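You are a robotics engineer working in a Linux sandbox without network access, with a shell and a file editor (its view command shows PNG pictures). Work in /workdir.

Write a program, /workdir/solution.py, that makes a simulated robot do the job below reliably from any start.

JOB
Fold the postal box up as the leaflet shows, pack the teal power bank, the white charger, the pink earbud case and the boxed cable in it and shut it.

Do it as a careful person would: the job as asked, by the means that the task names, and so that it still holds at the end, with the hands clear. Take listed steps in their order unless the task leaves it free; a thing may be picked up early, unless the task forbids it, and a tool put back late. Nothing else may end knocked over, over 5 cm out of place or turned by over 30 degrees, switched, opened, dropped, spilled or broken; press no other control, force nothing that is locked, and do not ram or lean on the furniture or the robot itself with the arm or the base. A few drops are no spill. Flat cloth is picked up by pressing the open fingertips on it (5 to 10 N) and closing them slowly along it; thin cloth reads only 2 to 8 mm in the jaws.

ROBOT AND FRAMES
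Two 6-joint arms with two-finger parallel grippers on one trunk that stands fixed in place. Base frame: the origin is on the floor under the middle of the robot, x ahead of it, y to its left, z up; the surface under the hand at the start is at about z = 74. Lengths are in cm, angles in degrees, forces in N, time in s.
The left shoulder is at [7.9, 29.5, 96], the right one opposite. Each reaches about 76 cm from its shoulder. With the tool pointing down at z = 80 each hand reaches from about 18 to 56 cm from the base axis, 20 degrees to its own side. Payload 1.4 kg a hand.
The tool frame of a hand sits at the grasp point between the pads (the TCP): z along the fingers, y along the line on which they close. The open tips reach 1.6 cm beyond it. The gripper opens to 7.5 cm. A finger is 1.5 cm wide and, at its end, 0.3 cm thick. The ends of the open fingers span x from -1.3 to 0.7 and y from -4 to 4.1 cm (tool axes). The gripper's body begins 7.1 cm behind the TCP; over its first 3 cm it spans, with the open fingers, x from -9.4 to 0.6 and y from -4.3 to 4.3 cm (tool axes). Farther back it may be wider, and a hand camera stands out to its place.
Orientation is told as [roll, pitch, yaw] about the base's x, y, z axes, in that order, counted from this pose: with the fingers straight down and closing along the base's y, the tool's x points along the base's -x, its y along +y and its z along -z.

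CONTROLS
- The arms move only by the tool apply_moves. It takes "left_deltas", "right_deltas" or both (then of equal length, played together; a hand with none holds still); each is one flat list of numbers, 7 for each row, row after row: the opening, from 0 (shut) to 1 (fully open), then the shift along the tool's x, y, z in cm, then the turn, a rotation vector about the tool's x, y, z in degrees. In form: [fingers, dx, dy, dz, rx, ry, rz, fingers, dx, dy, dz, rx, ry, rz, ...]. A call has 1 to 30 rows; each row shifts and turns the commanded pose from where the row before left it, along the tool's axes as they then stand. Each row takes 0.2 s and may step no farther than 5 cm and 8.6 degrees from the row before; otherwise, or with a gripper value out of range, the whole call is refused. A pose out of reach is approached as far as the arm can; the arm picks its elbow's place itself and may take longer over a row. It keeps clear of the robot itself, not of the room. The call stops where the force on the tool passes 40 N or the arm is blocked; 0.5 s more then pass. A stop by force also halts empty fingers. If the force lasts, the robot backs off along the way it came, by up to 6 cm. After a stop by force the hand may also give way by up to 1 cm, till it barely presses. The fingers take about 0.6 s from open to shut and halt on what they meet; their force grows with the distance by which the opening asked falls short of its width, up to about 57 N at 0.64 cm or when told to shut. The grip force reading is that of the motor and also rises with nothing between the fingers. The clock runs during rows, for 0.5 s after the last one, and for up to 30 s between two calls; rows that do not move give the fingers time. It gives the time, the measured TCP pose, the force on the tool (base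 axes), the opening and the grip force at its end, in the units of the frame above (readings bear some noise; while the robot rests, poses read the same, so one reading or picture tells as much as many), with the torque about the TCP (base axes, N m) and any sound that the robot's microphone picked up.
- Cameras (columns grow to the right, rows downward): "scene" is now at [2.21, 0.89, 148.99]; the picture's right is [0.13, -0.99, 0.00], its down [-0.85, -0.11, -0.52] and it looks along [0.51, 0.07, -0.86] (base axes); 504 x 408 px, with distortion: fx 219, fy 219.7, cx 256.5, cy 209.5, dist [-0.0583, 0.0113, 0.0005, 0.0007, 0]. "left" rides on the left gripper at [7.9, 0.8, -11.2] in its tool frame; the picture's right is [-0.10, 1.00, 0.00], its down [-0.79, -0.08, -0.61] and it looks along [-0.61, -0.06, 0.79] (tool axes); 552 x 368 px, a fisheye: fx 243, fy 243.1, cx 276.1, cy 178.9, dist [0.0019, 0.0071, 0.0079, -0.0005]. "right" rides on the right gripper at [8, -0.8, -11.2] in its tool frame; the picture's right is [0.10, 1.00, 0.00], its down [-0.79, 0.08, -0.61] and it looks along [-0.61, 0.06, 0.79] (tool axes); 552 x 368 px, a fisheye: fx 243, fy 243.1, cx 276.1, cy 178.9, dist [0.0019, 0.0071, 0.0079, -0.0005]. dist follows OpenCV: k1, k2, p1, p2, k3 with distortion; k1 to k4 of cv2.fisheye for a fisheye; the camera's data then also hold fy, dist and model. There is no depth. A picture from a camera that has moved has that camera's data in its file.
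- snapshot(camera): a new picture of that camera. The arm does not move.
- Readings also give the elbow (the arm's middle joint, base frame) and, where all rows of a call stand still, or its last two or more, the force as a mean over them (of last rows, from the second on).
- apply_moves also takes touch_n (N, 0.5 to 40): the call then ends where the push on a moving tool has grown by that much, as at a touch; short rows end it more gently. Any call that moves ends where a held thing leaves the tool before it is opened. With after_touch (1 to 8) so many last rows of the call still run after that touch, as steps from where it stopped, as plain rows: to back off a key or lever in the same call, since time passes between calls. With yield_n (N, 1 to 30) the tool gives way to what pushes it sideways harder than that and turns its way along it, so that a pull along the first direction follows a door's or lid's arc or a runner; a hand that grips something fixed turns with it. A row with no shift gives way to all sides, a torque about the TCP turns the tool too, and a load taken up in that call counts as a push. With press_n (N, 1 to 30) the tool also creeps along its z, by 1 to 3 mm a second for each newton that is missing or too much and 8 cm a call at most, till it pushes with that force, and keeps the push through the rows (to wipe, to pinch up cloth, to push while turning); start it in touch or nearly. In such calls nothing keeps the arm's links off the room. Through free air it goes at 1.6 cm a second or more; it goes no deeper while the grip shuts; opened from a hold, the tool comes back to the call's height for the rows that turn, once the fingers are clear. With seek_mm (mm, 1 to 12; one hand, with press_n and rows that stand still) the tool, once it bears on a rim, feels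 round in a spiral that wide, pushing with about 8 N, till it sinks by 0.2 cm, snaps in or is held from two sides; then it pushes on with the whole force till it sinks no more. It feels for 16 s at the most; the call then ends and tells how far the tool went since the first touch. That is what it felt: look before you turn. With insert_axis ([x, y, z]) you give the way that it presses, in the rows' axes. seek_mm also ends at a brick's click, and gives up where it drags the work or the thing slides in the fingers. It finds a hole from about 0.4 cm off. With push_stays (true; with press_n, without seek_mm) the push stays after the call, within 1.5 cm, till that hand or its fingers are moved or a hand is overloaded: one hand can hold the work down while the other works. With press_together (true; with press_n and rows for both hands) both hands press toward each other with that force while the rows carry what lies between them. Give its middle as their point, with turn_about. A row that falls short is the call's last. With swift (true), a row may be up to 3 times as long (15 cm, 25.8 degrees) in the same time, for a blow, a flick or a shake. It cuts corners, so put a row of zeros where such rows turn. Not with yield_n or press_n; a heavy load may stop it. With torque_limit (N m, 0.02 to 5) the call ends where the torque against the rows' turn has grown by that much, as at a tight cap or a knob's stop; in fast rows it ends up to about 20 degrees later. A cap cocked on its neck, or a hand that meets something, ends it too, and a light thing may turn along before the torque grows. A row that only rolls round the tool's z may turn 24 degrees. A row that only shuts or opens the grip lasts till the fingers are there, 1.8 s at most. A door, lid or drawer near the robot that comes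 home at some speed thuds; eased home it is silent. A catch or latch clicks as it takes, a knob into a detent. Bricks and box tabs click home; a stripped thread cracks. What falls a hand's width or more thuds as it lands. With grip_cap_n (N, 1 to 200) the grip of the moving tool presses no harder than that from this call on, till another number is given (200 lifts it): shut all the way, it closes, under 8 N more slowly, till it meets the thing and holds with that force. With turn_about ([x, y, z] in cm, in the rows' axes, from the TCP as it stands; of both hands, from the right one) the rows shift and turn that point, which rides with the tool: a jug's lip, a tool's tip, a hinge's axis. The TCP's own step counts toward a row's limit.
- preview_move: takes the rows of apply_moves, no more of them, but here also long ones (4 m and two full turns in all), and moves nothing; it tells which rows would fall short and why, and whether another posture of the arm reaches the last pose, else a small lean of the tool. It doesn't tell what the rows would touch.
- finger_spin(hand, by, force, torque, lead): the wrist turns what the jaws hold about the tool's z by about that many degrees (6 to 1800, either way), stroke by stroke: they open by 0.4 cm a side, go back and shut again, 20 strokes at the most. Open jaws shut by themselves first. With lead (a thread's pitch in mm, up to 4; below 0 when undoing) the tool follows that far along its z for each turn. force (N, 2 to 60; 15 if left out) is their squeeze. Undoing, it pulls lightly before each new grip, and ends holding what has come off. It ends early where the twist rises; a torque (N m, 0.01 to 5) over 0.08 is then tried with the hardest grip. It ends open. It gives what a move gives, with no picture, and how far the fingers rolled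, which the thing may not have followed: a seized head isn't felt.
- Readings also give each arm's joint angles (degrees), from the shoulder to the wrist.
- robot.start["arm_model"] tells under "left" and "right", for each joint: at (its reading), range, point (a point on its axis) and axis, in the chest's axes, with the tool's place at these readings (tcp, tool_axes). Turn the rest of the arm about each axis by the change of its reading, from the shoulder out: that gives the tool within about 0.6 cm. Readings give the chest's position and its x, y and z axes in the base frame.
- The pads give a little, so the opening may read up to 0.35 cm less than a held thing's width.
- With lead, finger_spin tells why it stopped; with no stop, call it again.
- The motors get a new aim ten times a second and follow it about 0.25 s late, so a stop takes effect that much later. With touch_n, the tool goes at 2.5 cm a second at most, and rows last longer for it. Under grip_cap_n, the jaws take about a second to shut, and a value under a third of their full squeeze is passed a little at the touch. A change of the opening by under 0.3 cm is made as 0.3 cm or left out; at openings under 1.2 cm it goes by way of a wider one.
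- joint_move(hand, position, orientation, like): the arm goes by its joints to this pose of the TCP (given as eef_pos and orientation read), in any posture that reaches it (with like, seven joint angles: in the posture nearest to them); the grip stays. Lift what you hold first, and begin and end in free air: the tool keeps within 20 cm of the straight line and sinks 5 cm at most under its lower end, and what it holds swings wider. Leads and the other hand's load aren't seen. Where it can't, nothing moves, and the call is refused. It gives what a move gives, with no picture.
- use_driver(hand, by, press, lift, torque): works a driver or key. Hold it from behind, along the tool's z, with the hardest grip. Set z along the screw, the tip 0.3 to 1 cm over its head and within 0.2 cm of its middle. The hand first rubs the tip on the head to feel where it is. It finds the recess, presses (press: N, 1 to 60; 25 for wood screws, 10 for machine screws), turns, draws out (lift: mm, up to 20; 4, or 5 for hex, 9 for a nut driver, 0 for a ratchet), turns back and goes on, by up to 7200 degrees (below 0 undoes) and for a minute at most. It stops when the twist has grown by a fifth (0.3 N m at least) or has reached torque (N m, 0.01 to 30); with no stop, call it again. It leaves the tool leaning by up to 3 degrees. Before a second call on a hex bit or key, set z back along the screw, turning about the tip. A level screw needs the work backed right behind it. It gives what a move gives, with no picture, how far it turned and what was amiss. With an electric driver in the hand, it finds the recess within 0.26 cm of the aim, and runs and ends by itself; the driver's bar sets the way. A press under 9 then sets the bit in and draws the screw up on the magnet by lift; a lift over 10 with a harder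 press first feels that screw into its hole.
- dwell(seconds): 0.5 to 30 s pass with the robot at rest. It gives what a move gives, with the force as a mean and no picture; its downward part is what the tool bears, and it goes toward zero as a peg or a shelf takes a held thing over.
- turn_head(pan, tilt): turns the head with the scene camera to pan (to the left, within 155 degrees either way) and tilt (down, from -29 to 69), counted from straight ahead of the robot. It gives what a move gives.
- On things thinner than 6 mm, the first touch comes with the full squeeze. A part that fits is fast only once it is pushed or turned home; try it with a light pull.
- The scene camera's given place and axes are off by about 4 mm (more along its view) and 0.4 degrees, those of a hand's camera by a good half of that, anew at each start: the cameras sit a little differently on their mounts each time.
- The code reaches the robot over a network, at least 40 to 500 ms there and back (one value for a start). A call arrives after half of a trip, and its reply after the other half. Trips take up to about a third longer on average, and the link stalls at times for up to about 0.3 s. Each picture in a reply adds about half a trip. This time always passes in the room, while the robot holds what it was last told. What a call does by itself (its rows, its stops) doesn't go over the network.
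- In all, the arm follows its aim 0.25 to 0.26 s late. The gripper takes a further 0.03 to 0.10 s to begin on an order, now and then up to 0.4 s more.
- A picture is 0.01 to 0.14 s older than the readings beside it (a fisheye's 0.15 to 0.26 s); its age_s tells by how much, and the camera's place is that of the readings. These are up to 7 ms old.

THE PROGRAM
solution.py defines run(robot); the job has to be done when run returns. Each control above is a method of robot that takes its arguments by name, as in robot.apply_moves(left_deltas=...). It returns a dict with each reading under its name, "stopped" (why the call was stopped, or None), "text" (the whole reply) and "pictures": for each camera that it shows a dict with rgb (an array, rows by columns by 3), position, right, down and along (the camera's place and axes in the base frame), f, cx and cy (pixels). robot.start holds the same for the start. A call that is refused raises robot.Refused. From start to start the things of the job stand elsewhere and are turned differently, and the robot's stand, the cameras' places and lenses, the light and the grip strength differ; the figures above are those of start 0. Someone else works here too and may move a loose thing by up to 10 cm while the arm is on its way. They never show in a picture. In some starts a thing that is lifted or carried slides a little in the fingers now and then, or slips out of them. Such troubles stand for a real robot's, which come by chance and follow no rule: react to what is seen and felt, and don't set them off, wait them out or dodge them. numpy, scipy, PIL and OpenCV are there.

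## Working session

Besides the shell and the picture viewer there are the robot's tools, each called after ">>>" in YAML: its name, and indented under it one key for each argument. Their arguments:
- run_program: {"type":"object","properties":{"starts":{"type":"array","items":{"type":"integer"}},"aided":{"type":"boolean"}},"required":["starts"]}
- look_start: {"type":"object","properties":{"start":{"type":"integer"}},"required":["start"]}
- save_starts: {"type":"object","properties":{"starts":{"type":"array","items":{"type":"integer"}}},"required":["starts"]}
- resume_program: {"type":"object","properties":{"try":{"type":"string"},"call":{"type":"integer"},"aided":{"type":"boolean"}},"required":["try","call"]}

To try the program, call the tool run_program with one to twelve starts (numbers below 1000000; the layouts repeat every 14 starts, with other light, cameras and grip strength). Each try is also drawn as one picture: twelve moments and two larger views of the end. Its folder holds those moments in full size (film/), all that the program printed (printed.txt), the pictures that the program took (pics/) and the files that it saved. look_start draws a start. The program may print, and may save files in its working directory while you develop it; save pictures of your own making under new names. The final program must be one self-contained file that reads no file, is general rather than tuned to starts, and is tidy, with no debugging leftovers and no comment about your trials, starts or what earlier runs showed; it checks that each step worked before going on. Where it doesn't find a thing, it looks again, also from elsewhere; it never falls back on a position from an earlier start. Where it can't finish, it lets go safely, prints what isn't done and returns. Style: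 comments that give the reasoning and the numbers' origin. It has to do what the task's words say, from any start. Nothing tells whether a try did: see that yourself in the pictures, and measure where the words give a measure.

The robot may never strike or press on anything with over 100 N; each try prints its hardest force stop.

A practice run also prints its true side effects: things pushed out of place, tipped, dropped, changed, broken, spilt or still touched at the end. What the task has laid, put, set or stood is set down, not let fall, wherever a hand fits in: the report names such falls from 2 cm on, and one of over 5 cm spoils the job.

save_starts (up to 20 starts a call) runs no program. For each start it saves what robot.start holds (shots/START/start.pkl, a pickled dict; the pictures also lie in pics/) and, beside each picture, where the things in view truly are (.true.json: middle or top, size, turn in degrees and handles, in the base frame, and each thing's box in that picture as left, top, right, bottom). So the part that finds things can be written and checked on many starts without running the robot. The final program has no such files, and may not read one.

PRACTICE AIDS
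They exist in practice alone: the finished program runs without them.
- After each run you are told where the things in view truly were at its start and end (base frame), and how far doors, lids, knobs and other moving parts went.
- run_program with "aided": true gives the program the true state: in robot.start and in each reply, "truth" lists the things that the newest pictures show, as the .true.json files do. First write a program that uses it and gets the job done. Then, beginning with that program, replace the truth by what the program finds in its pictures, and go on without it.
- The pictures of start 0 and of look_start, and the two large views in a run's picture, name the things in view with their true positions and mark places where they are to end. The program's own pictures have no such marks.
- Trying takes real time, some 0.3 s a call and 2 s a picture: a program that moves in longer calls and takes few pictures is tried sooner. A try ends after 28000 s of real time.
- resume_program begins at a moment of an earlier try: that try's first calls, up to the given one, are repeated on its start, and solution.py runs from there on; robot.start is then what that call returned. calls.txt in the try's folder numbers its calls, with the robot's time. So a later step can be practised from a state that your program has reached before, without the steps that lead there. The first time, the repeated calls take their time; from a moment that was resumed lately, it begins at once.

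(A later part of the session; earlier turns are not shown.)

>>> run_program:
  starts: [0,2,5,6,9,13]
  aided: true

```text
start 0: the program ran to its end; ended at 310 s after 253 calls; force stops 0; side effects: none; picture: runs/081_start0/film.png
truly, at the start (base frame, cm): postal box middle [42.1, -12.9, 74.1], turned 176.0 degrees; teal power bank middle [62.7, 11.8, 75.7], turned 148.0 degrees; postal box inside top [42.0, -13.1, 74.3], turned 176.0 degrees; white charger middle [55.9, 16.0, 75.7], turned 148.0 degrees; pink earbud case middle [49.6, 20.0, 75.7], turned 148.0 degrees; boxed cable middle [42.8, 24.2, 75.6], turned 148.0 degrees; postal box right side middle [30.5, -12.1, 74.1], turned to 0.0 degrees (shut 90.0, open 0.0); postal box right front ear middle [31.3, -0.9, 74.1], turned to -0.0 degrees (shut 90.0, open 0.0); postal box front wall middle [42.8, -1.8, 74.1], turned to -0.0 degrees (shut 90.0, open 0.0); postal box wall top middle [43.0, 0.9, 74.1], turned to -0.0 degrees (shut 90.0, open 0.0); postal box inner wall middle [43.2, 3.6, 74.1], turned to 0.0 degrees (shut 90.0, open 0.0); postal box right back ear middle [29.8, -23.1, 74.1], turned to 0.0 degrees (shut 90.0, open 0.0); postal box back wall middle [41.3, -23.9, 74.1], turned to -0.0 degrees (shut 90.0, open 0.0); work tray middle [52.9, 18.4, 74.3], turned 148.0 degrees; postal box left side middle [53.6, -13.7, 74.1], turned to 0.0 degrees (shut 90.0, open 0.0); postal box left front ear middle [54.4, -2.5, 74.1], turned to -0.0 degrees (shut 90.0, open 0.0)
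truly, at the end (base frame, cm): postal box middle [34.2, -15.4, 74.1], turned -180.0 degrees; teal power bank middle [62.7, 11.8, 75.7], turned 148.0 degrees; postal box inside top [34.2, -15.5, 74.3], turned -180.0 degrees; white charger middle [55.9, 16.0, 75.7], turned 148.0 degrees; pink earbud case middle [49.6, 20.0, 75.7], turned 148.0 degrees; boxed cable middle [42.8, 24.2, 75.6], turned 148.0 degrees; postal box left side middle [45.7, -15.3, 74.4], turned to 5.6 degrees (shut 90.0, open 0.0); postal box left back ear middle [45.7, -26.4, 74.4], turned to 1.3 degrees (shut 90.0, open 0.0); postal box left front ear middle [45.7, -4.1, 74.4], turned to 1.2 degrees (shut 90.0, open 0.0); postal box back wall middle [34.2, -26.4, 74.2], turned to 0.2 degrees (shut 90.0, open 0.0); postal box left lid wing middle [44.8, -37.3, 74.2], turned to 0.5 degrees (shut 90.0, open 0.0); postal box front wall middle [34.1, -4.3, 74.2], turned to 0.7 degrees (shut 90.0, open 0.0); postal box wall top middle [34.1, -1.6, 74.2], turned to -0.2 degrees (shut 90.0, open 0.0); postal box lid middle [34.2, -37.0, 74.2], turned to -0.3 degrees (shut 90.0, open 0.0); box leaflet middle [73.4, -21.8, 87.3], turned -76.0 degrees; postal box inner wall middle [34.1, 1.1, 74.2], turned to -0.1 degrees (shut 90.0, open 0.0)
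truly, parts that move: postal box right side turns from 90 (shut) to 0 (open) degrees: 0 at the start, 0 to 95.4 on the way, 48.7 at the end; postal box right front ear turns from 90 (shut) to 0 (open) degrees: -0 at the start, -0.1 to -0 on the way, -0.1 at the end; postal box front wall turns from 90 (shut) to 0 (open) degrees: -0 at the start, -0 to 1.1 on the way, 0.7 at the end; postal box wall top turns from 90 (shut) to 0 (open) degrees: -0 at the start, -0.3 to -0 on the way, -0.2 at the end; postal box inner wall turns from 90 (shut) to 0 (open) degrees: 0 at the start, -0.1 to 0 on the way, -0.1 at the end; postal box right back ear turns from 90 (shut) to 0 (open) degrees: 0 at the start, 0 to 0.2 on the way, 0.1 at the end; postal box back wall turns from 90 (shut) to 0 (open) degrees: -0 at the start, -0 to 0.3 on the way, 0.2 at the end; postal box left side turns from 90 (shut) to 0 (open) degrees: 0 at the start, 0 to 26 on the way, 5.6 at the end
edge 21.5 
[ns@6] (4, 14, 10) 0(42,-4) 10(39,-3) 16(41,1) STOP bear pose is now the measured one 50 
[fs@122] (4, 22, 10) 1(40,-1) 7(38,1) 6(37,0) 6

start 2: the program ran to its end; ended at 232 s after 227 calls; force stops 0; side effects: none; picture: runs/081_start2/film.png
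truly, at the start (base frame, cm): postal box middle [35.9, -11.2, 74.1], turned -159.0 degrees; teal power bank middle [39.8, 27.6, 75.7], turned -26.0 degrees; postal box inside top [36.0, -11.4, 74.3], turned -159.0 degrees; white charger middle [47.0, 24.1, 75.7], turned -26.0 degrees; pink earbud case middle [53.6, 20.8, 75.7], turned -26.0 degrees; boxed cable middle [60.8, 17.3, 75.6], turned -26.0 degrees; postal box front wall middle [31.8, -0.9, 74.1], turned to -0.0 degrees (shut 90.0, open 0.0); postal box right front ear middle [21.0, -5.0, 74.1], turned to -0.0 degrees (shut 90.0, open 0.0); postal box wall top middle [30.8, 1.6, 74.1], turned to -0.0 degrees (shut 90.0, open 0.0); postal box inner wall middle [29.9, 4.1, 74.1], turned to 0.0 degrees (shut 90.0, open 0.0); postal box right side middle [25.1, -15.4, 74.1], turned to 0.0 degrees (shut 90.0, open 0.0); postal box left front ear middle [42.5, 3.5, 74.1], turned to -0.0 degrees (shut 90.0, open 0.0); postal box left side middle [46.7, -7.0, 74.1], turned to 0.0 degrees (shut 90.0, open 0.0); postal box right back ear middle [29.2, -25.7, 74.1], turned to 0.0 degrees (shut 90.0, open 0.0); postal box back wall middle [40.0, -21.5, 74.1], turned to -0.0 degrees (shut 90.0, open 0.0); postal box left back ear middle [50.7, -17.3, 74.1], turned to 0.0 degrees (shut 90.0, open 0.0)
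truly, at the end (base frame, cm): postal box middle [39.1, -15.3, 74.1], turned -165.0 degrees; teal power bank middle [39.8, 27.6, 75.7], turned -26.0 degrees; postal box inside top [39.1, -15.5, 74.3], turned -165.0 degrees; white charger middle [47.0, 24.1, 75.7], turned -26.0 degrees; pink earbud case middle [53.6, 20.8, 75.7], turned -26.0 degrees; boxed cable middle [60.8, 17.3, 75.6], turned -26.0 degrees; postal box left side middle [48.9, -12.7, 76.3], turned to 64.7 degrees (shut 90.0, open 0.0); postal box left back ear middle [51.8, -23.3, 76.3], turned to 0.2 degrees (shut 90.0, open 0.0); postal box back wall middle [42.0, -26.0, 74.2], turned to 0.0 degrees (shut 90.0, open 0.0); postal box right side middle [29.4, -18.0, 76.4], turned to 69.7 degrees (shut 90.0, open 0.0); postal box right back ear middle [32.3, -28.6, 76.4], turned to 0.2 degrees (shut 90.0, open 0.0); postal box left front ear middle [45.9, -1.8, 76.3], turned to 0.1 degrees (shut 90.0, open 0.0); postal box front wall middle [36.2, -4.7, 74.2], turned to 0.5 degrees (shut 90.0, open 0.0); postal box wall top middle [35.4, -2.0, 74.2], turned to -0.1 degrees (shut 90.0, open 0.0); postal box lid middle [44.7, -36.2, 74.2], turned to -0.0 degrees (shut 90.0, open 0.0); postal box left lid wing middle [55.0, -33.8, 74.2], turned to 0.1 degrees (shut 90.0, open 0.0)
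truly, parts that move: postal box front wall turns from 90 (shut) to 0 (open) degrees: -0 at the start, -0 to 0.9 on the way, 0.5 at the end; postal box right front ear turns from 90 (shut) to 0 (open) degrees: -0 at the start, -0 to 0.3 on the way, 0.1 at the end; postal box wall top turns from 90 (shut) to 0 (open) degrees: -0 at the start, -0.1 to -0 on the way, -0.1 at the end; postal box inner wall turns from 90 (shut) to 0 (open) degrees: 0 at the start, 0 to 0 on the way, -0 at the end; postal box right side turns from 90 (shut) to 0 (open) degrees: 0 at the start, 0 to 123.9 on the way, 69.7 at the end; postal box left front ear turns from 90 (shut) to 0 (open) degrees: -0 at the start, -0 to 0.3 on the way, 0.1 at the end; postal box left side turns from 90 (shut) to 0 (open) degrees: 0 at the start, 0 to 120.9 on the way, 64.7 at the end; postal box right back ear turns from 90 (shut) to 0 (open) degrees: 0 at the start, 0 to 0.3 on the way, 0.2 at the end
edge 18.75 
[ns@6] (4, 22, 10) -0(36,22) 11(39,16) STOP bear pose is now the measured one 39(41,15) 70 
[fs@143] (4, 14, 10) 0(40,16) 18(40,16) 65(39,15)

start 5: the program ran to its end; ended at 303 s after 244 calls; force stops 0; side effects: none; picture: runs/081_start5/film.png
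truly, at the start (base frame, cm): postal box middle [49.1, -19.5, 74.1], turned 158.0 degrees; teal power bank middle [57.5, 8.3, 75.7], turned 148.0 degrees; postal box inside top [49.1, -19.7, 74.3], turned 158.0 degrees; white charger middle [50.6, 12.5, 75.7], turned 148.0 degrees; pink earbud case middle [44.4, 16.5, 75.7], turned 148.0 degrees; boxed cable middle [37.6, 20.8, 75.6], turned 148.0 degrees; postal box right side middle [38.4, -15.2, 74.1], turned to 0.0 degrees (shut 90.0, open 0.0); postal box right front ear middle [42.6, -4.8, 74.1], turned to -0.0 degrees (shut 90.0, open 0.0); postal box right back ear middle [34.3, -25.4, 74.1], turned to 0.0 degrees (shut 90.0, open 0.0); postal box front wall middle [53.3, -9.3, 74.1], turned to -0.0 degrees (shut 90.0, open 0.0); postal box wall top middle [54.3, -6.7, 74.1], turned to -0.0 degrees (shut 90.0, open 0.0); work tray middle [47.7, 14.9, 74.3], turned 148.0 degrees; postal box inner wall middle [55.3, -4.2, 74.1], turned to 0.0 degrees (shut 90.0, open 0.0); postal box back wall middle [45.0, -29.8, 74.1], turned to -0.0 degrees (shut 90.0, open 0.0); postal box right lid wing middle [31.2, -36.0, 74.1], turned to 0.0 degrees (shut 90.0, open 0.0); postal box left side middle [59.9, -23.9, 74.1], turned to 0.0 degrees (shut 90.0, open 0.0)
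truly, at the end (base frame, cm): postal box middle [38.4, -15.3, 74.1], turned 168.0 degrees; teal power bank middle [57.5, 8.3, 75.7], turned 148.0 degrees; postal box inside top [38.3, -15.5, 74.3], turned 168.0 degrees; white charger middle [50.6, 12.5, 75.7], turned 148.0 degrees; pink earbud case middle [44.4, 16.5, 75.7], turned 148.0 degrees; boxed cable middle [37.6, 20.8, 75.6], turned 148.0 degrees; postal box left side middle [49.6, -17.8, 74.6], turned to 9.6 degrees (shut 90.0, open 0.0); postal box left back ear middle [47.3, -28.6, 74.6], turned to 0.3 degrees (shut 90.0, open 0.0); postal box back wall middle [36.0, -26.2, 74.2], turned to 0.1 degrees (shut 90.0, open 0.0); postal box left front ear middle [52.0, -6.8, 74.6], turned to 0.4 degrees (shut 90.0, open 0.0); postal box left lid wing middle [44.0, -39.0, 74.2], turned to 0.0 degrees (shut 90.0, open 0.0); postal box front wall middle [40.7, -4.5, 74.2], turned to 0.5 degrees (shut 90.0, open 0.0); postal box wall top middle [41.3, -1.8, 74.2], turned to -0.2 degrees (shut 90.0, open 0.0); postal box lid middle [33.8, -36.5, 74.2], turned to -0.1 degrees (shut 90.0, open 0.0); postal box inner wall middle [41.9, 0.8, 74.2], turned to -0.1 degrees (shut 90.0, open 0.0); postal box right side middle [27.1, -12.9, 74.4], turned to 5.0 degrees (shut 90.0, open 0.0)
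truly, parts that move: postal box right side turns from 90 (shut) to 0 (open) degrees: 0 at the start, 0 to 22.6 on the way, 5 at the end; postal box right front ear turns from 90 (shut) to 0 (open) degrees: -0 at the start, -0 to 0.2 on the way, 0.2 at the end; postal box right back ear turns from 90 (shut) to 0 (open) degrees: 0 at the start, 0 to 0.7 on the way, 0.6 at the end; postal box front wall turns from 90 (shut) to 0 (open) degrees: -0 at the start, -0 to 0.8 on the way, 0.5 at the end; postal box wall top turns from 90 (shut) to 0 (open) degrees: -0 at the start, -0.2 to -0 on the way, -0.2 at the end; postal box inner wall turns from 90 (shut) to 0 (open) degrees: 0 at the start, -0.1 to 0 on the way, -0.1 at the end; postal box back wall turns from 90 (shut) to 0 (open) degrees: -0 at the start, -0 to 0.7 on the way, 0.1 at the end; postal box right lid wing turns from 90 (shut) to 0 (open) degrees: 0 at the start, 0 to 0.4 on the way, 0.4 at the end
edge 22.5 
[ns@6] (4, 14, 10) -0(49,-22) 5(41,-18) 5(41,-16) 5 
[fs@155] (4, 22, 10) 0(41,-14) 0(39,-13) 2(38,-13) 10

start 6: the program ran to its end; ended at 271 s after 182 calls; force stops 0; side effects: none; picture: runs/081_start6/film.png
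truly, at the start (base frame, cm): postal box middle [45.8, -15.0, 74.1], turned -178.0 degrees; teal power bank middle [52.9, 14.8, 75.7], turned 5.0 degrees; postal box inside top [45.8, -15.2, 74.3], turned -178.0 degrees; white charger middle [60.8, 15.6, 75.7], turned 5.0 degrees; pink earbud case middle [68.2, 16.1, 75.7], turned 5.0 degrees; boxed cable middle [76.2, 16.8, 75.6], turned 5.0 degrees; postal box right side middle [34.2, -15.5, 74.1], turned to 0.0 degrees (shut 90.0, open 0.0); postal box right front ear middle [33.8, -4.3, 74.1], turned to -0.0 degrees (shut 90.0, open 0.0); postal box right back ear middle [34.7, -26.5, 74.1], turned to 0.0 degrees (shut 90.0, open 0.0); postal box front wall middle [45.4, -4.0, 74.1], turned to -0.0 degrees (shut 90.0, open 0.0); postal box wall top middle [45.2, -1.2, 74.1], turned to -0.0 degrees (shut 90.0, open 0.0); postal box inner wall middle [45.1, 1.5, 74.1], turned to 0.0 degrees (shut 90.0, open 0.0); postal box back wall middle [46.2, -26.1, 74.1], turned to -0.0 degrees (shut 90.0, open 0.0); postal box right lid wing middle [36.1, -37.4, 74.1], turned to 0.0 degrees (shut 90.0, open 0.0); postal box left side middle [57.3, -14.6, 74.1], turned to 0.0 degrees (shut 90.0, open 0.0); postal box left front ear middle [56.9, -3.4, 74.1], turned to -0.0 degrees (shut 90.0, open 0.0)
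truly, at the end (base frame, cm): postal box middle [37.9, -16.0, 74.1], turned -171.0 degrees; teal power bank middle [52.9, 14.8, 75.7], turned 5.0 degrees; postal box inside top [37.9, -16.2, 74.3], turned -171.0 degrees; white charger middle [60.8, 15.6, 75.7], turned 5.0 degrees; pink earbud case middle [68.2, 16.1, 75.7], turned 5.0 degrees; boxed cable middle [76.2, 16.8, 75.6], turned 5.0 degrees; postal box left side middle [49.3, -14.3, 74.8], turned to 14.4 degrees (shut 90.0, open 0.0); postal box left back ear middle [50.9, -25.2, 74.8], turned to 0.1 degrees (shut 90.0, open 0.0); postal box back wall middle [39.6, -26.9, 74.2], turned to 0.0 degrees (shut 90.0, open 0.0); postal box left front ear middle [47.6, -3.2, 74.8], turned to 0.1 degrees (shut 90.0, open 0.0); postal box left lid wing middle [51.6, -36.1, 74.2], turned to 0.0 degrees (shut 90.0, open 0.0); postal box front wall middle [36.3, -5.0, 74.2], turned to 0.7 degrees (shut 90.0, open 0.0); postal box wall top middle [35.9, -2.3, 74.2], turned to -0.1 degrees (shut 90.0, open 0.0); postal box lid middle [41.1, -37.4, 74.2], turned to -0.0 degrees (shut 90.0, open 0.0); postal box inner wall middle [35.5, 0.3, 74.2], turned to -0.0 degrees (shut 90.0, open 0.0); postal box right side middle [26.5, -17.7, 74.6], turned to 10.1 degrees (shut 90.0, open 0.0)
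truly, parts that move: postal box right side turns from 90 (shut) to 0 (open) degrees: 0 at the start, 0 to 29.8 on the way, 10.1 at the end; postal box right front ear turns from 90 (shut) to 0 (open) degrees: -0 at the start, -0 to 0.1 on the way, -0 at the end; postal box right back ear turns from 90 (shut) to 0 (open) degrees: 0 at the start, 0 to 0.2 on the way, 0.2 at the end; postal box front wall turns from 90 (shut) to 0 (open) degrees: -0 at the start, -0 to 0.8 on the way, 0.7 at the end; postal box wall top turns from 90 (shut) to 0 (open) degrees: -0 at the start, -0.1 to -0 on the way, -0.1 at the end; postal box inner wall turns from 90 (shut) to 0 (open) degrees: 0 at the start, 0 to 0 on the way, -0 at the end; postal box back wall turns from 90 (shut) to 0 (open) degrees: -0 at the start, -0 to 0.3 on the way, 0 at the end; postal box right lid wing turns from 90 (shut) to 0 (open) degrees: 0 at the start, 0 to 0 on the way, 0 at the end
edge 31.75 
[ns@6] (4, 22, 10) -0(46,2) 3(47,2) 8(47,2) 9 
[fs@88] (4, 14, 10) 0(49,5) 8(39,11) STOP work_up pose is now the measured one 10(39,9) 14

start 9: the program ran to its end; ended at 327 s after 264 calls; force stops 0; side effects: none; picture: runs/081_start9/film.png
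truly, at the start (base frame, cm): postal box middle [44.7, -12.9, 74.1], turned 174.0 degrees; teal power bank middle [60.9, 16.0, 75.7], turned 163.0 degrees; postal box inside top [44.7, -13.1, 74.3], turned 174.0 degrees; white charger middle [53.3, 18.3, 75.7], turned 163.0 degrees; pink earbud case middle [46.2, 20.6, 75.7], turned 163.0 degrees; boxed cable middle [38.6, 23.0, 75.6], turned 163.0 degrees; postal box right side middle [33.2, -11.7, 74.1], turned to 0.0 degrees (shut 90.0, open 0.0); postal box right front ear middle [34.4, -0.5, 74.1], turned to -0.0 degrees (shut 90.0, open 0.0); work tray middle [49.8, 19.9, 74.3], turned 163.0 degrees; postal box right back ear middle [32.1, -22.7, 74.1], turned to 0.0 degrees (shut 90.0, open 0.0); postal box front wall middle [45.9, -1.9, 74.1], turned to -0.0 degrees (shut 90.0, open 0.0); postal box wall top middle [46.2, 0.8, 74.1], turned to -0.0 degrees (shut 90.0, open 0.0); postal box inner wall middle [46.5, 3.5, 74.1], turned to 0.0 degrees (shut 90.0, open 0.0); postal box back wall middle [43.6, -23.9, 74.1], turned to -0.0 degrees (shut 90.0, open 0.0); postal box right lid wing middle [31.9, -33.6, 74.1], turned to 0.0 degrees (shut 90.0, open 0.0); postal box left side middle [56.2, -14.1, 74.1], turned to 0.0 degrees (shut 90.0, open 0.0)
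truly, at the end (base frame, cm): postal box middle [38.1, -15.6, 74.1], turned -180.0 degrees; teal power bank middle [60.9, 16.0, 75.7], turned 163.0 degrees; postal box inside top [38.1, -15.8, 74.3], turned -180.0 degrees; white charger middle [53.3, 18.3, 75.7], turned 163.0 degrees; pink earbud case middle [46.2, 20.6, 75.7], turned 163.0 degrees; boxed cable middle [38.6, 23.0, 75.6], turned 163.0 degrees; postal box left side middle [49.7, -15.6, 74.5], turned to 7.7 degrees (shut 90.0, open 0.0); postal box left back ear middle [49.7, -26.6, 74.5], turned to 0.4 degrees (shut 90.0, open 0.0); postal box back wall middle [38.2, -26.7, 74.2], turned to 0.2 degrees (shut 90.0, open 0.0); postal box left front ear middle [49.7, -4.4, 74.5], turned to -0.0 degrees (shut 90.0, open 0.0); postal box left lid wing middle [48.7, -37.6, 74.2], turned to 0.4 degrees (shut 90.0, open 0.0); postal box front wall middle [38.1, -4.5, 74.2], turned to 0.7 degrees (shut 90.0, open 0.0); postal box wall top middle [38.1, -1.8, 74.2], turned to -0.2 degrees (shut 90.0, open 0.0); postal box lid middle [38.2, -37.2, 74.2], turned to -0.2 degrees (shut 90.0, open 0.0); postal box inner wall middle [38.1, 0.9, 74.2], turned to -0.0 degrees (shut 90.0, open 0.0); postal box right side middle [26.6, -15.6, 74.3], turned to 4.7 degrees (shut 90.0, open 0.0)
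truly, parts that move: postal box right side turns from 90 (shut) to 0 (open) degrees: 0 at the start, 0 to 21.8 on the way, 4.7 at the end; postal box right front ear turns from 90 (shut) to 0 (open) degrees: -0 at the start, -0 to 0.3 on the way, 0.2 at the end; postal box right back ear turns from 90 (shut) to 0 (open) degrees: 0 at the start, 0 to 0.4 on the way, 0.3 at the end; postal box front wall turns from 90 (shut) to 0 (open) degrees: -0 at the start, -0 to 1 on the way, 0.7 at the end; postal box wall top turns from 90 (shut) to 0 (open) degrees: -0 at the start, -0.2 to -0 on the way, -0.2 at the end; postal box inner wall turns from 90 (shut) to 0 (open) degrees: 0 at the start, 0 to 0 on the way, -0 at the end; postal box back wall turns from 90 (shut) to 0 (open) degrees: -0 at the start, -0 to 0.5 on the way, 0.2 at the end; postal box right lid wing turns from 90 (shut) to 0 (open) degrees: 0 at the start, 0 to 0.2 on the way, 0.2 at the end
edge 27.25 
[ns@6] (4, 22, 10) -0(45,-6) 5(44,-5) 4(47,-3) 4 
[fs@118] (4, 14, 10) 0(46,-0) 6(40,2) 5(39,1) 8

start 13: the program ran to its end; ended at 252 s after 226 calls; force stops 1, the hardest at 40 N; side effects: none; picture: runs/081_start13/film.png
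truly, at the start (base frame, cm): postal box middle [36.2, -5.5, 74.1], turned -178.0 degrees; teal power bank middle [59.1, 18.7, 75.7], turned 155.0 degrees; postal box inside top [36.2, -5.7, 74.3], turned -178.0 degrees; white charger middle [51.8, 22.0, 75.7], turned 155.0 degrees; pink earbud case middle [45.1, 25.3, 75.7], turned 155.0 degrees; boxed cable middle [37.9, 28.7, 75.6], turned 155.0 degrees; postal box right side middle [24.6, -5.9, 74.1], turned to 0.0 degrees (shut 90.0, open 0.0); postal box right front ear middle [24.2, 5.3, 74.1], turned to -0.0 degrees (shut 90.0, open 0.0); postal box front wall middle [35.7, 5.6, 74.1], turned to -0.0 degrees (shut 90.0, open 0.0); postal box wall top middle [35.6, 8.3, 74.1], turned to -0.0 degrees (shut 90.0, open 0.0); postal box right back ear middle [25.0, -16.9, 74.1], turned to 0.0 degrees (shut 90.0, open 0.0); postal box inner wall middle [35.6, 11.0, 74.1], turned to 0.0 degrees (shut 90.0, open 0.0); postal box back wall middle [36.6, -16.6, 74.1], turned to -0.0 degrees (shut 90.0, open 0.0); postal box left side middle [47.7, -5.1, 74.1], turned to 0.0 degrees (shut 90.0, open 0.0); postal box left front ear middle [47.3, 6.2, 74.1], turned to -0.0 degrees (shut 90.0, open 0.0); work tray middle [48.6, 24.1, 74.3], turned 155.0 degrees
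truly, at the end (base frame, cm): postal box middle [36.1, -15.9, 74.1], turned -171.0 degrees; teal power bank middle [59.1, 18.7, 75.7], turned 155.0 degrees; postal box inside top [36.1, -16.0, 74.3], turned -171.0 degrees; white charger middle [51.8, 22.0, 75.7], turned 155.0 degrees; pink earbud case middle [45.1, 25.3, 75.7], turned 155.0 degrees; boxed cable middle [37.9, 28.7, 75.6], turned 155.0 degrees; postal box left side middle [45.7, -14.3, 76.5], turned to 75.8 degrees (shut 90.0, open 0.0); postal box left back ear middle [47.5, -25.2, 76.5], turned to -1.2 degrees (shut 90.0, open 0.0); postal box back wall middle [37.8, -26.8, 74.1], turned to 0.0 degrees (shut 90.0, open 0.0); postal box left front ear middle [43.9, -3.2, 76.5], turned to -1.2 degrees (shut 90.0, open 0.0); postal box front wall middle [34.3, -4.9, 74.2], turned to 0.2 degrees (shut 90.0, open 0.0); postal box left lid wing middle [50.0, -35.8, 74.2], turned to 0.2 degrees (shut 90.0, open 0.0); box leaflet middle [65.9, -23.4, 87.3], turned -85.0 degrees; postal box wall top middle [33.8, -2.2, 74.2], turned to -0.2 degrees (shut 90.0, open 0.0); postal box lid middle [39.5, -37.2, 74.1], turned to -0.0 degrees (shut 90.0, open 0.0); postal box right side middle [24.6, -17.7, 74.4], turned to 6.1 degrees (shut 90.0, open 0.0)
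truly, parts that move: postal box right side turns from 90 (shut) to 0 (open) degrees: 0 at the start, 0 to 24.6 on the way, 6.1 at the end; postal box right front ear turns from 90 (shut) to 0 (open) degrees: -0 at the start, -0.1 to 0.3 on the way, 0 at the end; postal box front wall turns from 90 (shut) to 0 (open) degrees: -0 at the start, -0 to 1.1 on the way, 0.2 at the end; postal box wall top turns from 90 (shut) to 0 (open) degrees: -0 at the start, -0.2 to -0 on the way, -0.2 at the end; postal box right back ear turns from 90 (shut) to 0 (open) degrees: 0 at the start, 0 to 0.4 on the way, 0.4 at the end; postal box inner wall turns from 90 (shut) to 0 (open) degrees: 0 at the start, -0.1 to 0 on the way, -0.1 at the end; postal box back wall turns from 90 (shut) to 0 (open) degrees: -0 at the start, -0 to 0.4 on the way, 0 at the end; postal box left side turns from 90 (shut) to 0 (open) degrees: 0 at the start, 0 to 134.9 on the way, 75.8 at the end
edge 19.75 
[ns@6] (4, 22, 10) 0(37,2) 6(39,2) STOP work_up  6 (right hand): force 40 N  8(40,5) 6 
[fs@101] (4, 14, 10) 0(42,6) 13(39,8) STOP bear pose is now the measured one 40(38,9) STOP bear pose is now the measured one 76
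```

```bash
cd /workdir && cat src/m_fold.py src/p_pack.py src/t_run.py tmp/full.py
```

```text
    # ------------------------------------------------------------ folding up

    def finger(self, hand, blank, point, lean, opening, which=0, force=(0, 0, 0), pitch=0.):
        """A pose with the jaws along the box and the fingers leaning toward its front by `lean`,
        such that a fingertip (`which`: -1 the back one, 1 the front one) is at a point of the box."""
        R = blank.axes() @ straddle(Y, 1, lean, -pitch)
        tip = blank.world(point)
        return (*pushing(hand, tip - R @ [0, which * opening / 2, TIP], R, tip, blank.axes() @ force), opening)

    def bring(self, x, y, yaw):
        stage(self, 'bring')  #D
        x, y = self.spot(x, y, yaw)
        for _ in range(3):
            self.inspect('near side', spread=0.1)
            if np.hypot(x - self.blank.x, y - self.blank.y) < 1.5 and abs(yaw - self.blank.yaw) < 3:
                return
            self.place(x, y, yaw); brief('p')
        self.inspect('near side', spread=0.1)

    def fold_ears(self, which, enough):
        for end in ('near', 'far'):
            name = f'{end} {which} ear'
            stage(self, name)  #D
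            for tries in range(5):
                self.inspect(end + ' side', spread=0.1, inward=9)
                brief(f'{self.blank.bent[name]:.0f}')  #D
                if self.blank.bent[name] >= enough:
                    break
                if tries == 4:
                    raise Trouble(f'the {name} does not stay in')
                self.fold_ear(name)

    def raise_front(self):
        """While the right hand holds the floor down, a left fingertip goes in under the
        lifted inner wall and swings the front wall up."""
        self.inspect('far side', spread=0.1, inward=9)
        foot = Foothold(self.arms, 'right', self.blank, (-2, 1), Y, 1, 0., 20)
        foot.land(24, 7)

        def at(ahead, z, lean=-60, force=(0, 0, 0)):
            return self.finger('left', self.blank, [-2.5, FRONT + ahead, z], lean, SPAN, 1, force)

        self.arms.travel('left', *at(9.8, 7.8, -25))
        self.look('left', first=True)
        self.arms.move({'left': [at(11, 5, -55)]})
        self.look('left')
        self.arms.move({'left': [at(12, 2), at(12, 0.4)]}, step=1.5)
        swing = [at(4 * cos(a), 4 * sin(a), force=(0, -6 * sin(a), 6 * cos(a))) for a in (20, 45, 70, 90)]
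        self.arms.move({'left': [at(4.2, 0.4)] + swing}, step=1, still=2)
        state(self, 'up')  #D
        self.arms.move({'left': [at(4 * cos(a), 4 * sin(a)) for a in (70, 50, 35)] + [at(9, 5)]}, step=1)
        self.arms.move({'left': [at(12, 6, -35)]})
        foot.rise(7)
        self.blank.bent['front wall'] = 40.
        cheat(self); state(self, 'rest')  #D

    def stand(self, blank, end):
        """Hold a side wall upright: the jaws close on it till its ear's tip meets the floor."""
        su = 1 if end == 'far' else -1
        foot = Foothold(self.arms, 'right', blank, (su * 4.65, -6), su * X, -su, SPAN, 3., su * 12)
        NOTE[:] = ['stand']; DEV['flap'] = end + ' side'  #D
        foot.land(20, 6.5)
        foot.opening = 5.4
        for _ in range(7):
            if foot.bear(20) > 4:
                break
            foot.opening -= NOTCH
        log(*NOTE)  #D
        return foot

    def roll_front(self):
        """Roll the inner wall over the ears and press its tabs into the floor. The ears only lie
        low enough while both sides stand upright: the right hand sets the far one, the half
        rolled wall then keeps it there, and the right hand goes on to the near one."""
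        self.inspect('far side', spread=0.1, inward=9)
        right = self.blank
        foot = self.stand(right, 'far')

        def at(ahead, z, lean, opening, press=0):
            return self.finger('left', self.blank, [-2.5, FRONT + ahead, z], -lean, opening, -1, (0, 0, -press))

        self.arms.travel('left', *at(6, 10, 35, SPAN))
        self.look('left')
        self.arms.move({'left': [at(7, 7, 45, 4)]})
        self.arms.move({'left': [at(3, 6.5, 45, 4), at(0.5, 7.2, 45, 4), at(-1.7, 7.2, 45, 4), at(-2.6, 6.5, 45, 4),
                                 at(-3, 5.9, 40, 4)]}, step=0.7, still=2)
        state(self, 'over')  #D
        before = self.arms.tip('left')
        foot.opening = SPAN
        self.arms.move({'right': [foot.pose(-foot.depth, foot.push)]}, still=2)
        foot.rise(6.5)
        # let go, the box slides back before the left hand, by as much as that hand follows
        slid = self.blank.axes()[:, 1] * ((self.arms.tip('left') - before) @ self.blank.axes()[:, 1])
        self.blank, right = (Blank(b.x + slid[0], b.y + slid[1], b.yaw, b.bent) for b in (self.blank, right))
        state(self, 'slid')  #D
        foot = self.stand(right, 'near')
        foot.opening += 1.5
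        foot.bear(20)
        state(self, 'near')  #D
        for step in ((-3, 5.2, 27, 3.8), (-3.1, 4.2, 15, 3.5), (-3.1, 3.2, 5, 3.5), (-3.1, 2, 2, 3.5), (-3.1, 1.2, 2, 3.5)):
            self.arms.move({'left': [at(*step, 8)]}, step=1)
            state(self, step[:2])  #D
        for opening in (2.4, 1.8, 1.3, 0.6):
            self.arms.move({'left': [at(min(0.2 - opening, -0.7), 1.1, 2, opening)]}, step=1, still=2)
            state(self, opening)  #D
        self.arms.clicks = 0
        self.arms.move({'left': [at(-0.7, 1.1, 2, 0.6), at(-0.7, 0.5, 2, 0.6, 22)]}, step=0.4, still=2)
        state(self, 'down')  #D
        self.arms.move({'left': [at(-1.9, 0.9, 2, 3)]}, still=3)
        self.arms.move({'left': [at(-1.9, 7, 5, 3)]}, step=1.5)
        for ahead in (-0.7, -1.1, -0.3):
            if self.arms.clicks:
                break
            self.arms.move({'left': [at(ahead, 6.5, 5, 0)]}, still=3)
            self.arms.move({'left': [at(ahead, 5, 5, 0, 12), at(ahead, 7, 5, 0)]}, step=0.5)
            state(self, 'press')  #D
        self.arms.move({'left': [at(6, 10, 35, SPAN)]})
        foot.opening = SPAN
        self.arms.move({'right': [foot.pose(-foot.depth, foot.push)]}, still=2)
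        foot.rise(7)
        cheat(self); state(self, 'free')  #D

    def fold_front(self):
        self.bring(39, -13, -5)
        self.crease('inner wall', 13)
        self.fold_ears('front', 62)
        for _ in range(4):
            stage(self, 'front')  #D
            if self.blank.bent['front wall'] < 28:
                self.raise_front()
                brief(tell('front wall', 'wall top', 'inner wall', 'near front ear', 'far front ear'))  #D
            if self.blank.bent['front wall'] >= 28:
                self.roll_front()
                brief(tell('front wall', 'wall top', 'inner wall'), 'clicks', self.arms.clicks)  #D
            self.park('left')
            if self.blank.bent['front wall'] > 84:
                return
        raise Trouble('the front wall does not lock')

    def behind(self, blank, angle, lean=45., opening=0.):
        """The right hand with its front fingertip on a circle of 18 cm round the back wall's foot."""
        return self.finger('right', blank, [0, BACK - 18 * cos(angle), 18 * sin(angle)], lean, opening, 1, pitch=20)

    def raise_back(self):
        """Lift the lid by its tuck flap as far as the wrist goes, then get behind it and push
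        the back wall upright. The left hand holds the floor down."""
        self.inspect('tuck', spread=0.1)
        blank, tuck = self.blank, self.blank.bent['tuck']
        foot = Foothold(self.arms, 'left', blank, (-2, 3.5), Y, 1, 0., -25)
        foot.land(18, 7)

        def grip(angle, out, opening):
            S, pivot = turn(-X * angle), np.array([0, BACK, CARD / 2])
            point = [-2.5, -29.8 - (3.4 + out) * cos(tuck), (3.4 + out) * sin(tuck)]
            return blank.world(pivot + S @ (point - pivot)), blank.axes() @ S @ straddle(Y, 1, 90 - tuck), opening

        top = max(a for a in range(40, 86, 5) if a == 40 or self.arms.ease('right', *grip(a, 0, 0)) > 6)
        self.arms.travel('right', *grip(0, 3.5, 2.5), clear=6)
        self.arms.move({'right': [grip(0, 0, 2.5)]}, step=1.5)
        self.arms.move({'right': [grip(0, 0, 0)]}, still=3)
        self.arms.move({'right': [grip(a, 0, 0) for a in np.linspace(5, top, 12)]}, step=1.5)
        lidstate(self, top)  #D
        self.arms.move({'right': [grip(a, 0, 0) for a in np.linspace(top, 0.38 * top, 8)]}, step=1.5)
        self.arms.move({'right': [grip(0.38 * top, 0, 3)]}, still=2)
        self.arms.move({'right': [grip(0.38 * top, 4, 3)]}, step=1.5)
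        lidstate(self, 'free')  #D
        self.arms.move({'right': [self.finger('right', blank, [0, BACK - r, z], lean, 0, pitch=20)
                                  for r, z, lean in ((28, 15, 30), (26, 4, 55))]})
        self.arms.move({'right': [self.behind(blank, 8, 55)]}, step=1.5)
        lidstate(self, 'under')  #D
        self.arms.move({'right': [self.behind(blank, a, max(45, 60 - a / 2)) for a in range(25, 110, 12)]}, step=1.5, still=2)
        lidstate(self, 'up')  #D
        self.arms.move({'right': [self.behind(blank, a) for a in range(97, 24, -12)]}, step=2)
        foot.rise(9)
        lidstate(self, 'rest')  #D

    def shut(self):
        """The right hand swings the lid over and ends with one finger on it and the other behind
        the back wall, so that the box can't slide while the left hand guides the tuck flap in."""
        right = self.blank

        def lid(slope, along=5.5, ahead=0.5, lean=45, push=0):
            point = [0, BACK + ahead + along * cos(slope) - 0.14 * sin(slope), HIGH + along * sin(slope) + 0.14]
            return self.finger('right', right, point, lean, SPAN, 1, (0, 0, -push), np.interp(slope, [30, 70], [0, 20]))

        def tuck(v, z, lag=0.):
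            p, R, _ = self.finger('left', self.blank, [0, v, z], -35, 0)
            return p + lag, R, 0

        self.arms.travel('left', *self.finger('left', self.blank, [0, 12, 9], -35, SPAN))
        self.look('left')
        self.arms.move({'left': [self.finger('left', self.blank, point, -55, 0) for point in ([0, 12, 5], [0, 9.4, 3])]}, step=2)
        self.arms.move({'right': [self.behind(right, 28, opening=SPAN)]}, still=2)
        self.arms.move({'right': [self.behind(right, a, opening=SPAN) for a in range(40, 101, 12)]}, step=2)
        self.arms.move({'right': [lid(72, 12, 0), lid(72, ahead=0), lid(55, ahead=0), lid(40, ahead=0)]}, step=1.5)
        self.arms.settle('right', *lid(25))
        lidstate(self, 'low')  #D
        self.arms.move({'left': [self.finger('left', self.blank, point, lean, 0) for point, lean in (([0, 13, 4], -55), ([0, 13, 11], -40))]}, step=2)
        cheat(self); self.look('left'); lidstate(self, 'look')
        lag = self.arms.settle('left', *tuck(10.5, 12))
        self.arms.move({'left': [tuck(9, 10.2, lag), tuck(7.5, 9, lag)]}, step=0.5)
        lag = self.arms.settle('left', *tuck(6.2, 8.5), lag)
        lidstate(self, (self.blank.local(self.arms.tip('left')).round(1).tolist(), lag.round(1)))  #D
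        for slope, v, z in ((20, 6.4, 7.7), (15, 6.7, 6.6), (10, 6.9, 5.8)):
            self.arms.move({'left': [tuck(v, z, lag)], 'right': [lid(slope)]}, step=0.4)
            lidstate(self, (slope, self.blank.local(self.arms.tip('left')).round(1).tolist()))  #D
        self.arms.move({'right': [lid(7, ahead=0.2)]}, step=0.4)
        lidstate(self, 7)  #D
        self.arms.move({'left': [self.finger('left', self.blank, point, -35, 0) for point in ([0, 9.5, 6.5], [0, 14, 9])]}, step=1.5)
        lidstate(self, 'left off')  #D
        self.arms.move({'right': [lid(2, ahead=0, lean=35), lid(-2, ahead=0, lean=30, push=15)]}, step=0.4, still=3)
        lidstate(self, 'pressed')  #D
        self.arms.move({'right': [lid(2, ahead=0, lean=30), lid(20, ahead=0, lean=30), lid(70, 9, -3, 30)]}, step=1)
        lidstate(self, 'off')  #D

    # ------------------------------------------------------------ packing

    def locate(self, name):
        self.robot.snapshot(camera='scene'); t = TRUTH[name]  #D
        return np.array(t['centre']), t['yaw'] + 90  #D

    def draw_nearer(self, name, centre, yaw):
        """Hook a leaning finger over a thing's far top edge and slide it toward the shoulder."""
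        (length, width, height), away = ITEMS[name][0], (centre - SHOULDER['left']) * [1, 1, 0]
        out, depth = max(((turn(Z * (yaw + a))[:, 0], width if a % 180 else length) for a in range(0, 360, 90)), key=lambda way: way[0] @ away)
        hook = centre + (height / 2 - 0.6) * Z + (depth / 2 + 1.2) * out
        poses = [(hook - TIP * R[:, 2], R) for lean in (50, 57, 64) for side in (1, -1) for R in [straddle(out, side, lean)]]
        p, R = max(poses, key=lambda pose: min(8, *(self.arms.ease('left', pose[0] + up * Z, pose[1]) for up in (0, 3))))
        far = min(16., np.linalg.norm(away) - 46)
        self.arms.travel('left', p + 3 * Z, R, 0, clear=5)
        lag = self.arms.settle('left', p + 2 * Z, R, 0)
        path = [(*pushing('left', p - d * out + lag, R, hook - d * out, -9 * Z), 0) for d in np.linspace(0, far, 5)]
        self.arms.move({'left': [(p + lag, R, 0)] + path}, step=0.8)
        self.arms.move({'left': [(p - (far - 1) * out + 5 * Z, R, 0)]}, step=2)

    def pack_one(self, name):
        (length, width, height), (u, v, facing) = ITEMS[name]

        def over(point, heading, rise):
            """The wedge-shaped fingers fit between the walls best when pitched by 20 degrees."""
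            R = turn(Z * (heading - 180)) @ turn(-Y * 20) @ DOWN
            return point + rise * Z - TIP * R[:, 2], R

        for _ in range(3):
            centre, yaw = self.locate(name)
            foot = centre - (height / 2 - 0.55) * Z
            room, heading = max((min(self.arms.ease('left', *over(foot, k, r)) for r in (0, 6)), k) for k in (yaw, yaw + 180))
            if room > 4:
                break
            self.draw_nearer(name, centre, yaw)
        a = self.arms
        a.travel('left', *over(foot, heading, 6), SPAN, clear=7)
        keep(self, name + ' above')  #D
        lag = a.settle('left', *over(foot, heading, 2.5), SPAN)
        keep(self, name + ' close')  #D
        a.settle('left', *over(foot, heading, 0), SPAN, lag)
        p, R = a.goal('left')
        a.move({'left': [(p, R, 0)]}, still=6, grip_cap_n=22)
        a.move({'left': [(p + 3 * Z, R, 0)]}, step=1.5)
        slot, heading = self.blank.world([u, v, CARD + 0.55]), facing + self.blank.yaw
        a.travel('left', *over(slot, heading, 6.5), 0, clear=7.3)
        keep(self, name + ' over')  #D
        lag = a.settle('left', *over(slot, heading, 5.5), 0)
        a.settle('left', *over(slot, heading, 0.2), 0, lag)
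        p, R = a.goal('left')
        a.move({'left': [(p, R, width + 0.7)]}, still=3)
        a.move({'left': [(p + 7 * Z, R, None)]}, step=1.5)
        a.move({'left': [(p + 7 * Z, R, SPAN)]}, grip_cap_n=200)
        keep(self, name + ' left')  #D
        log(name, self.blank.local(self.locate(name)[0])); brief(name[:4], (self.blank.local(self.locate(name)[0]) - [u, v, height / 2 + CARD]).round(1))  #D

    def pack(self):
        stage(self, 'pack')  #D
        for name in sorted(ITEMS, key=lambda name: np.linalg.norm(self.locate(name)[0] - SHOULDER['left'])):
            self.pack_one(name)

    # ------------------------------------------------------------ the whole job

    def fold_sides(self):
        for name in ('near side', 'far side'):
            self.crease(name, 70)

    def fold_lid(self):
        self.bring(39, -13, -5)
        self.crease('tuck', 44)
        for name in ('near wing', 'far wing'):
            self.crease(name, 88)

    def fold_back(self):
        self.bring(39, -13, -5)
        self.fold_ears('back', 86)
        self.bring(37, -8, 0)
        stage(self, 'back')  #D
        self.raise_back()
        brief(tell('back wall', 'lid', 'tuck', 'near wing', 'far wing', 'near back ear', 'far back ear'))  #D
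def run(robot):
    DEV.update(loud=False, steps=False, quiet=False, maxstops=6)
    job = Job(Spy(robot))
    try:
        job.survey(); brief(f'edge {job.edge}')
        job.fold_sides(); job.fold_front(); job.fold_lid(); job.fold_back(); job.pack()
        stage(job, 'shut'); job.shut(); job.park('left', 'right'); lidstate(job); brief(tell('back wall', 'lid', 'tuck'))
    except Trouble as e:
        brief('TROUBLE', e)
```

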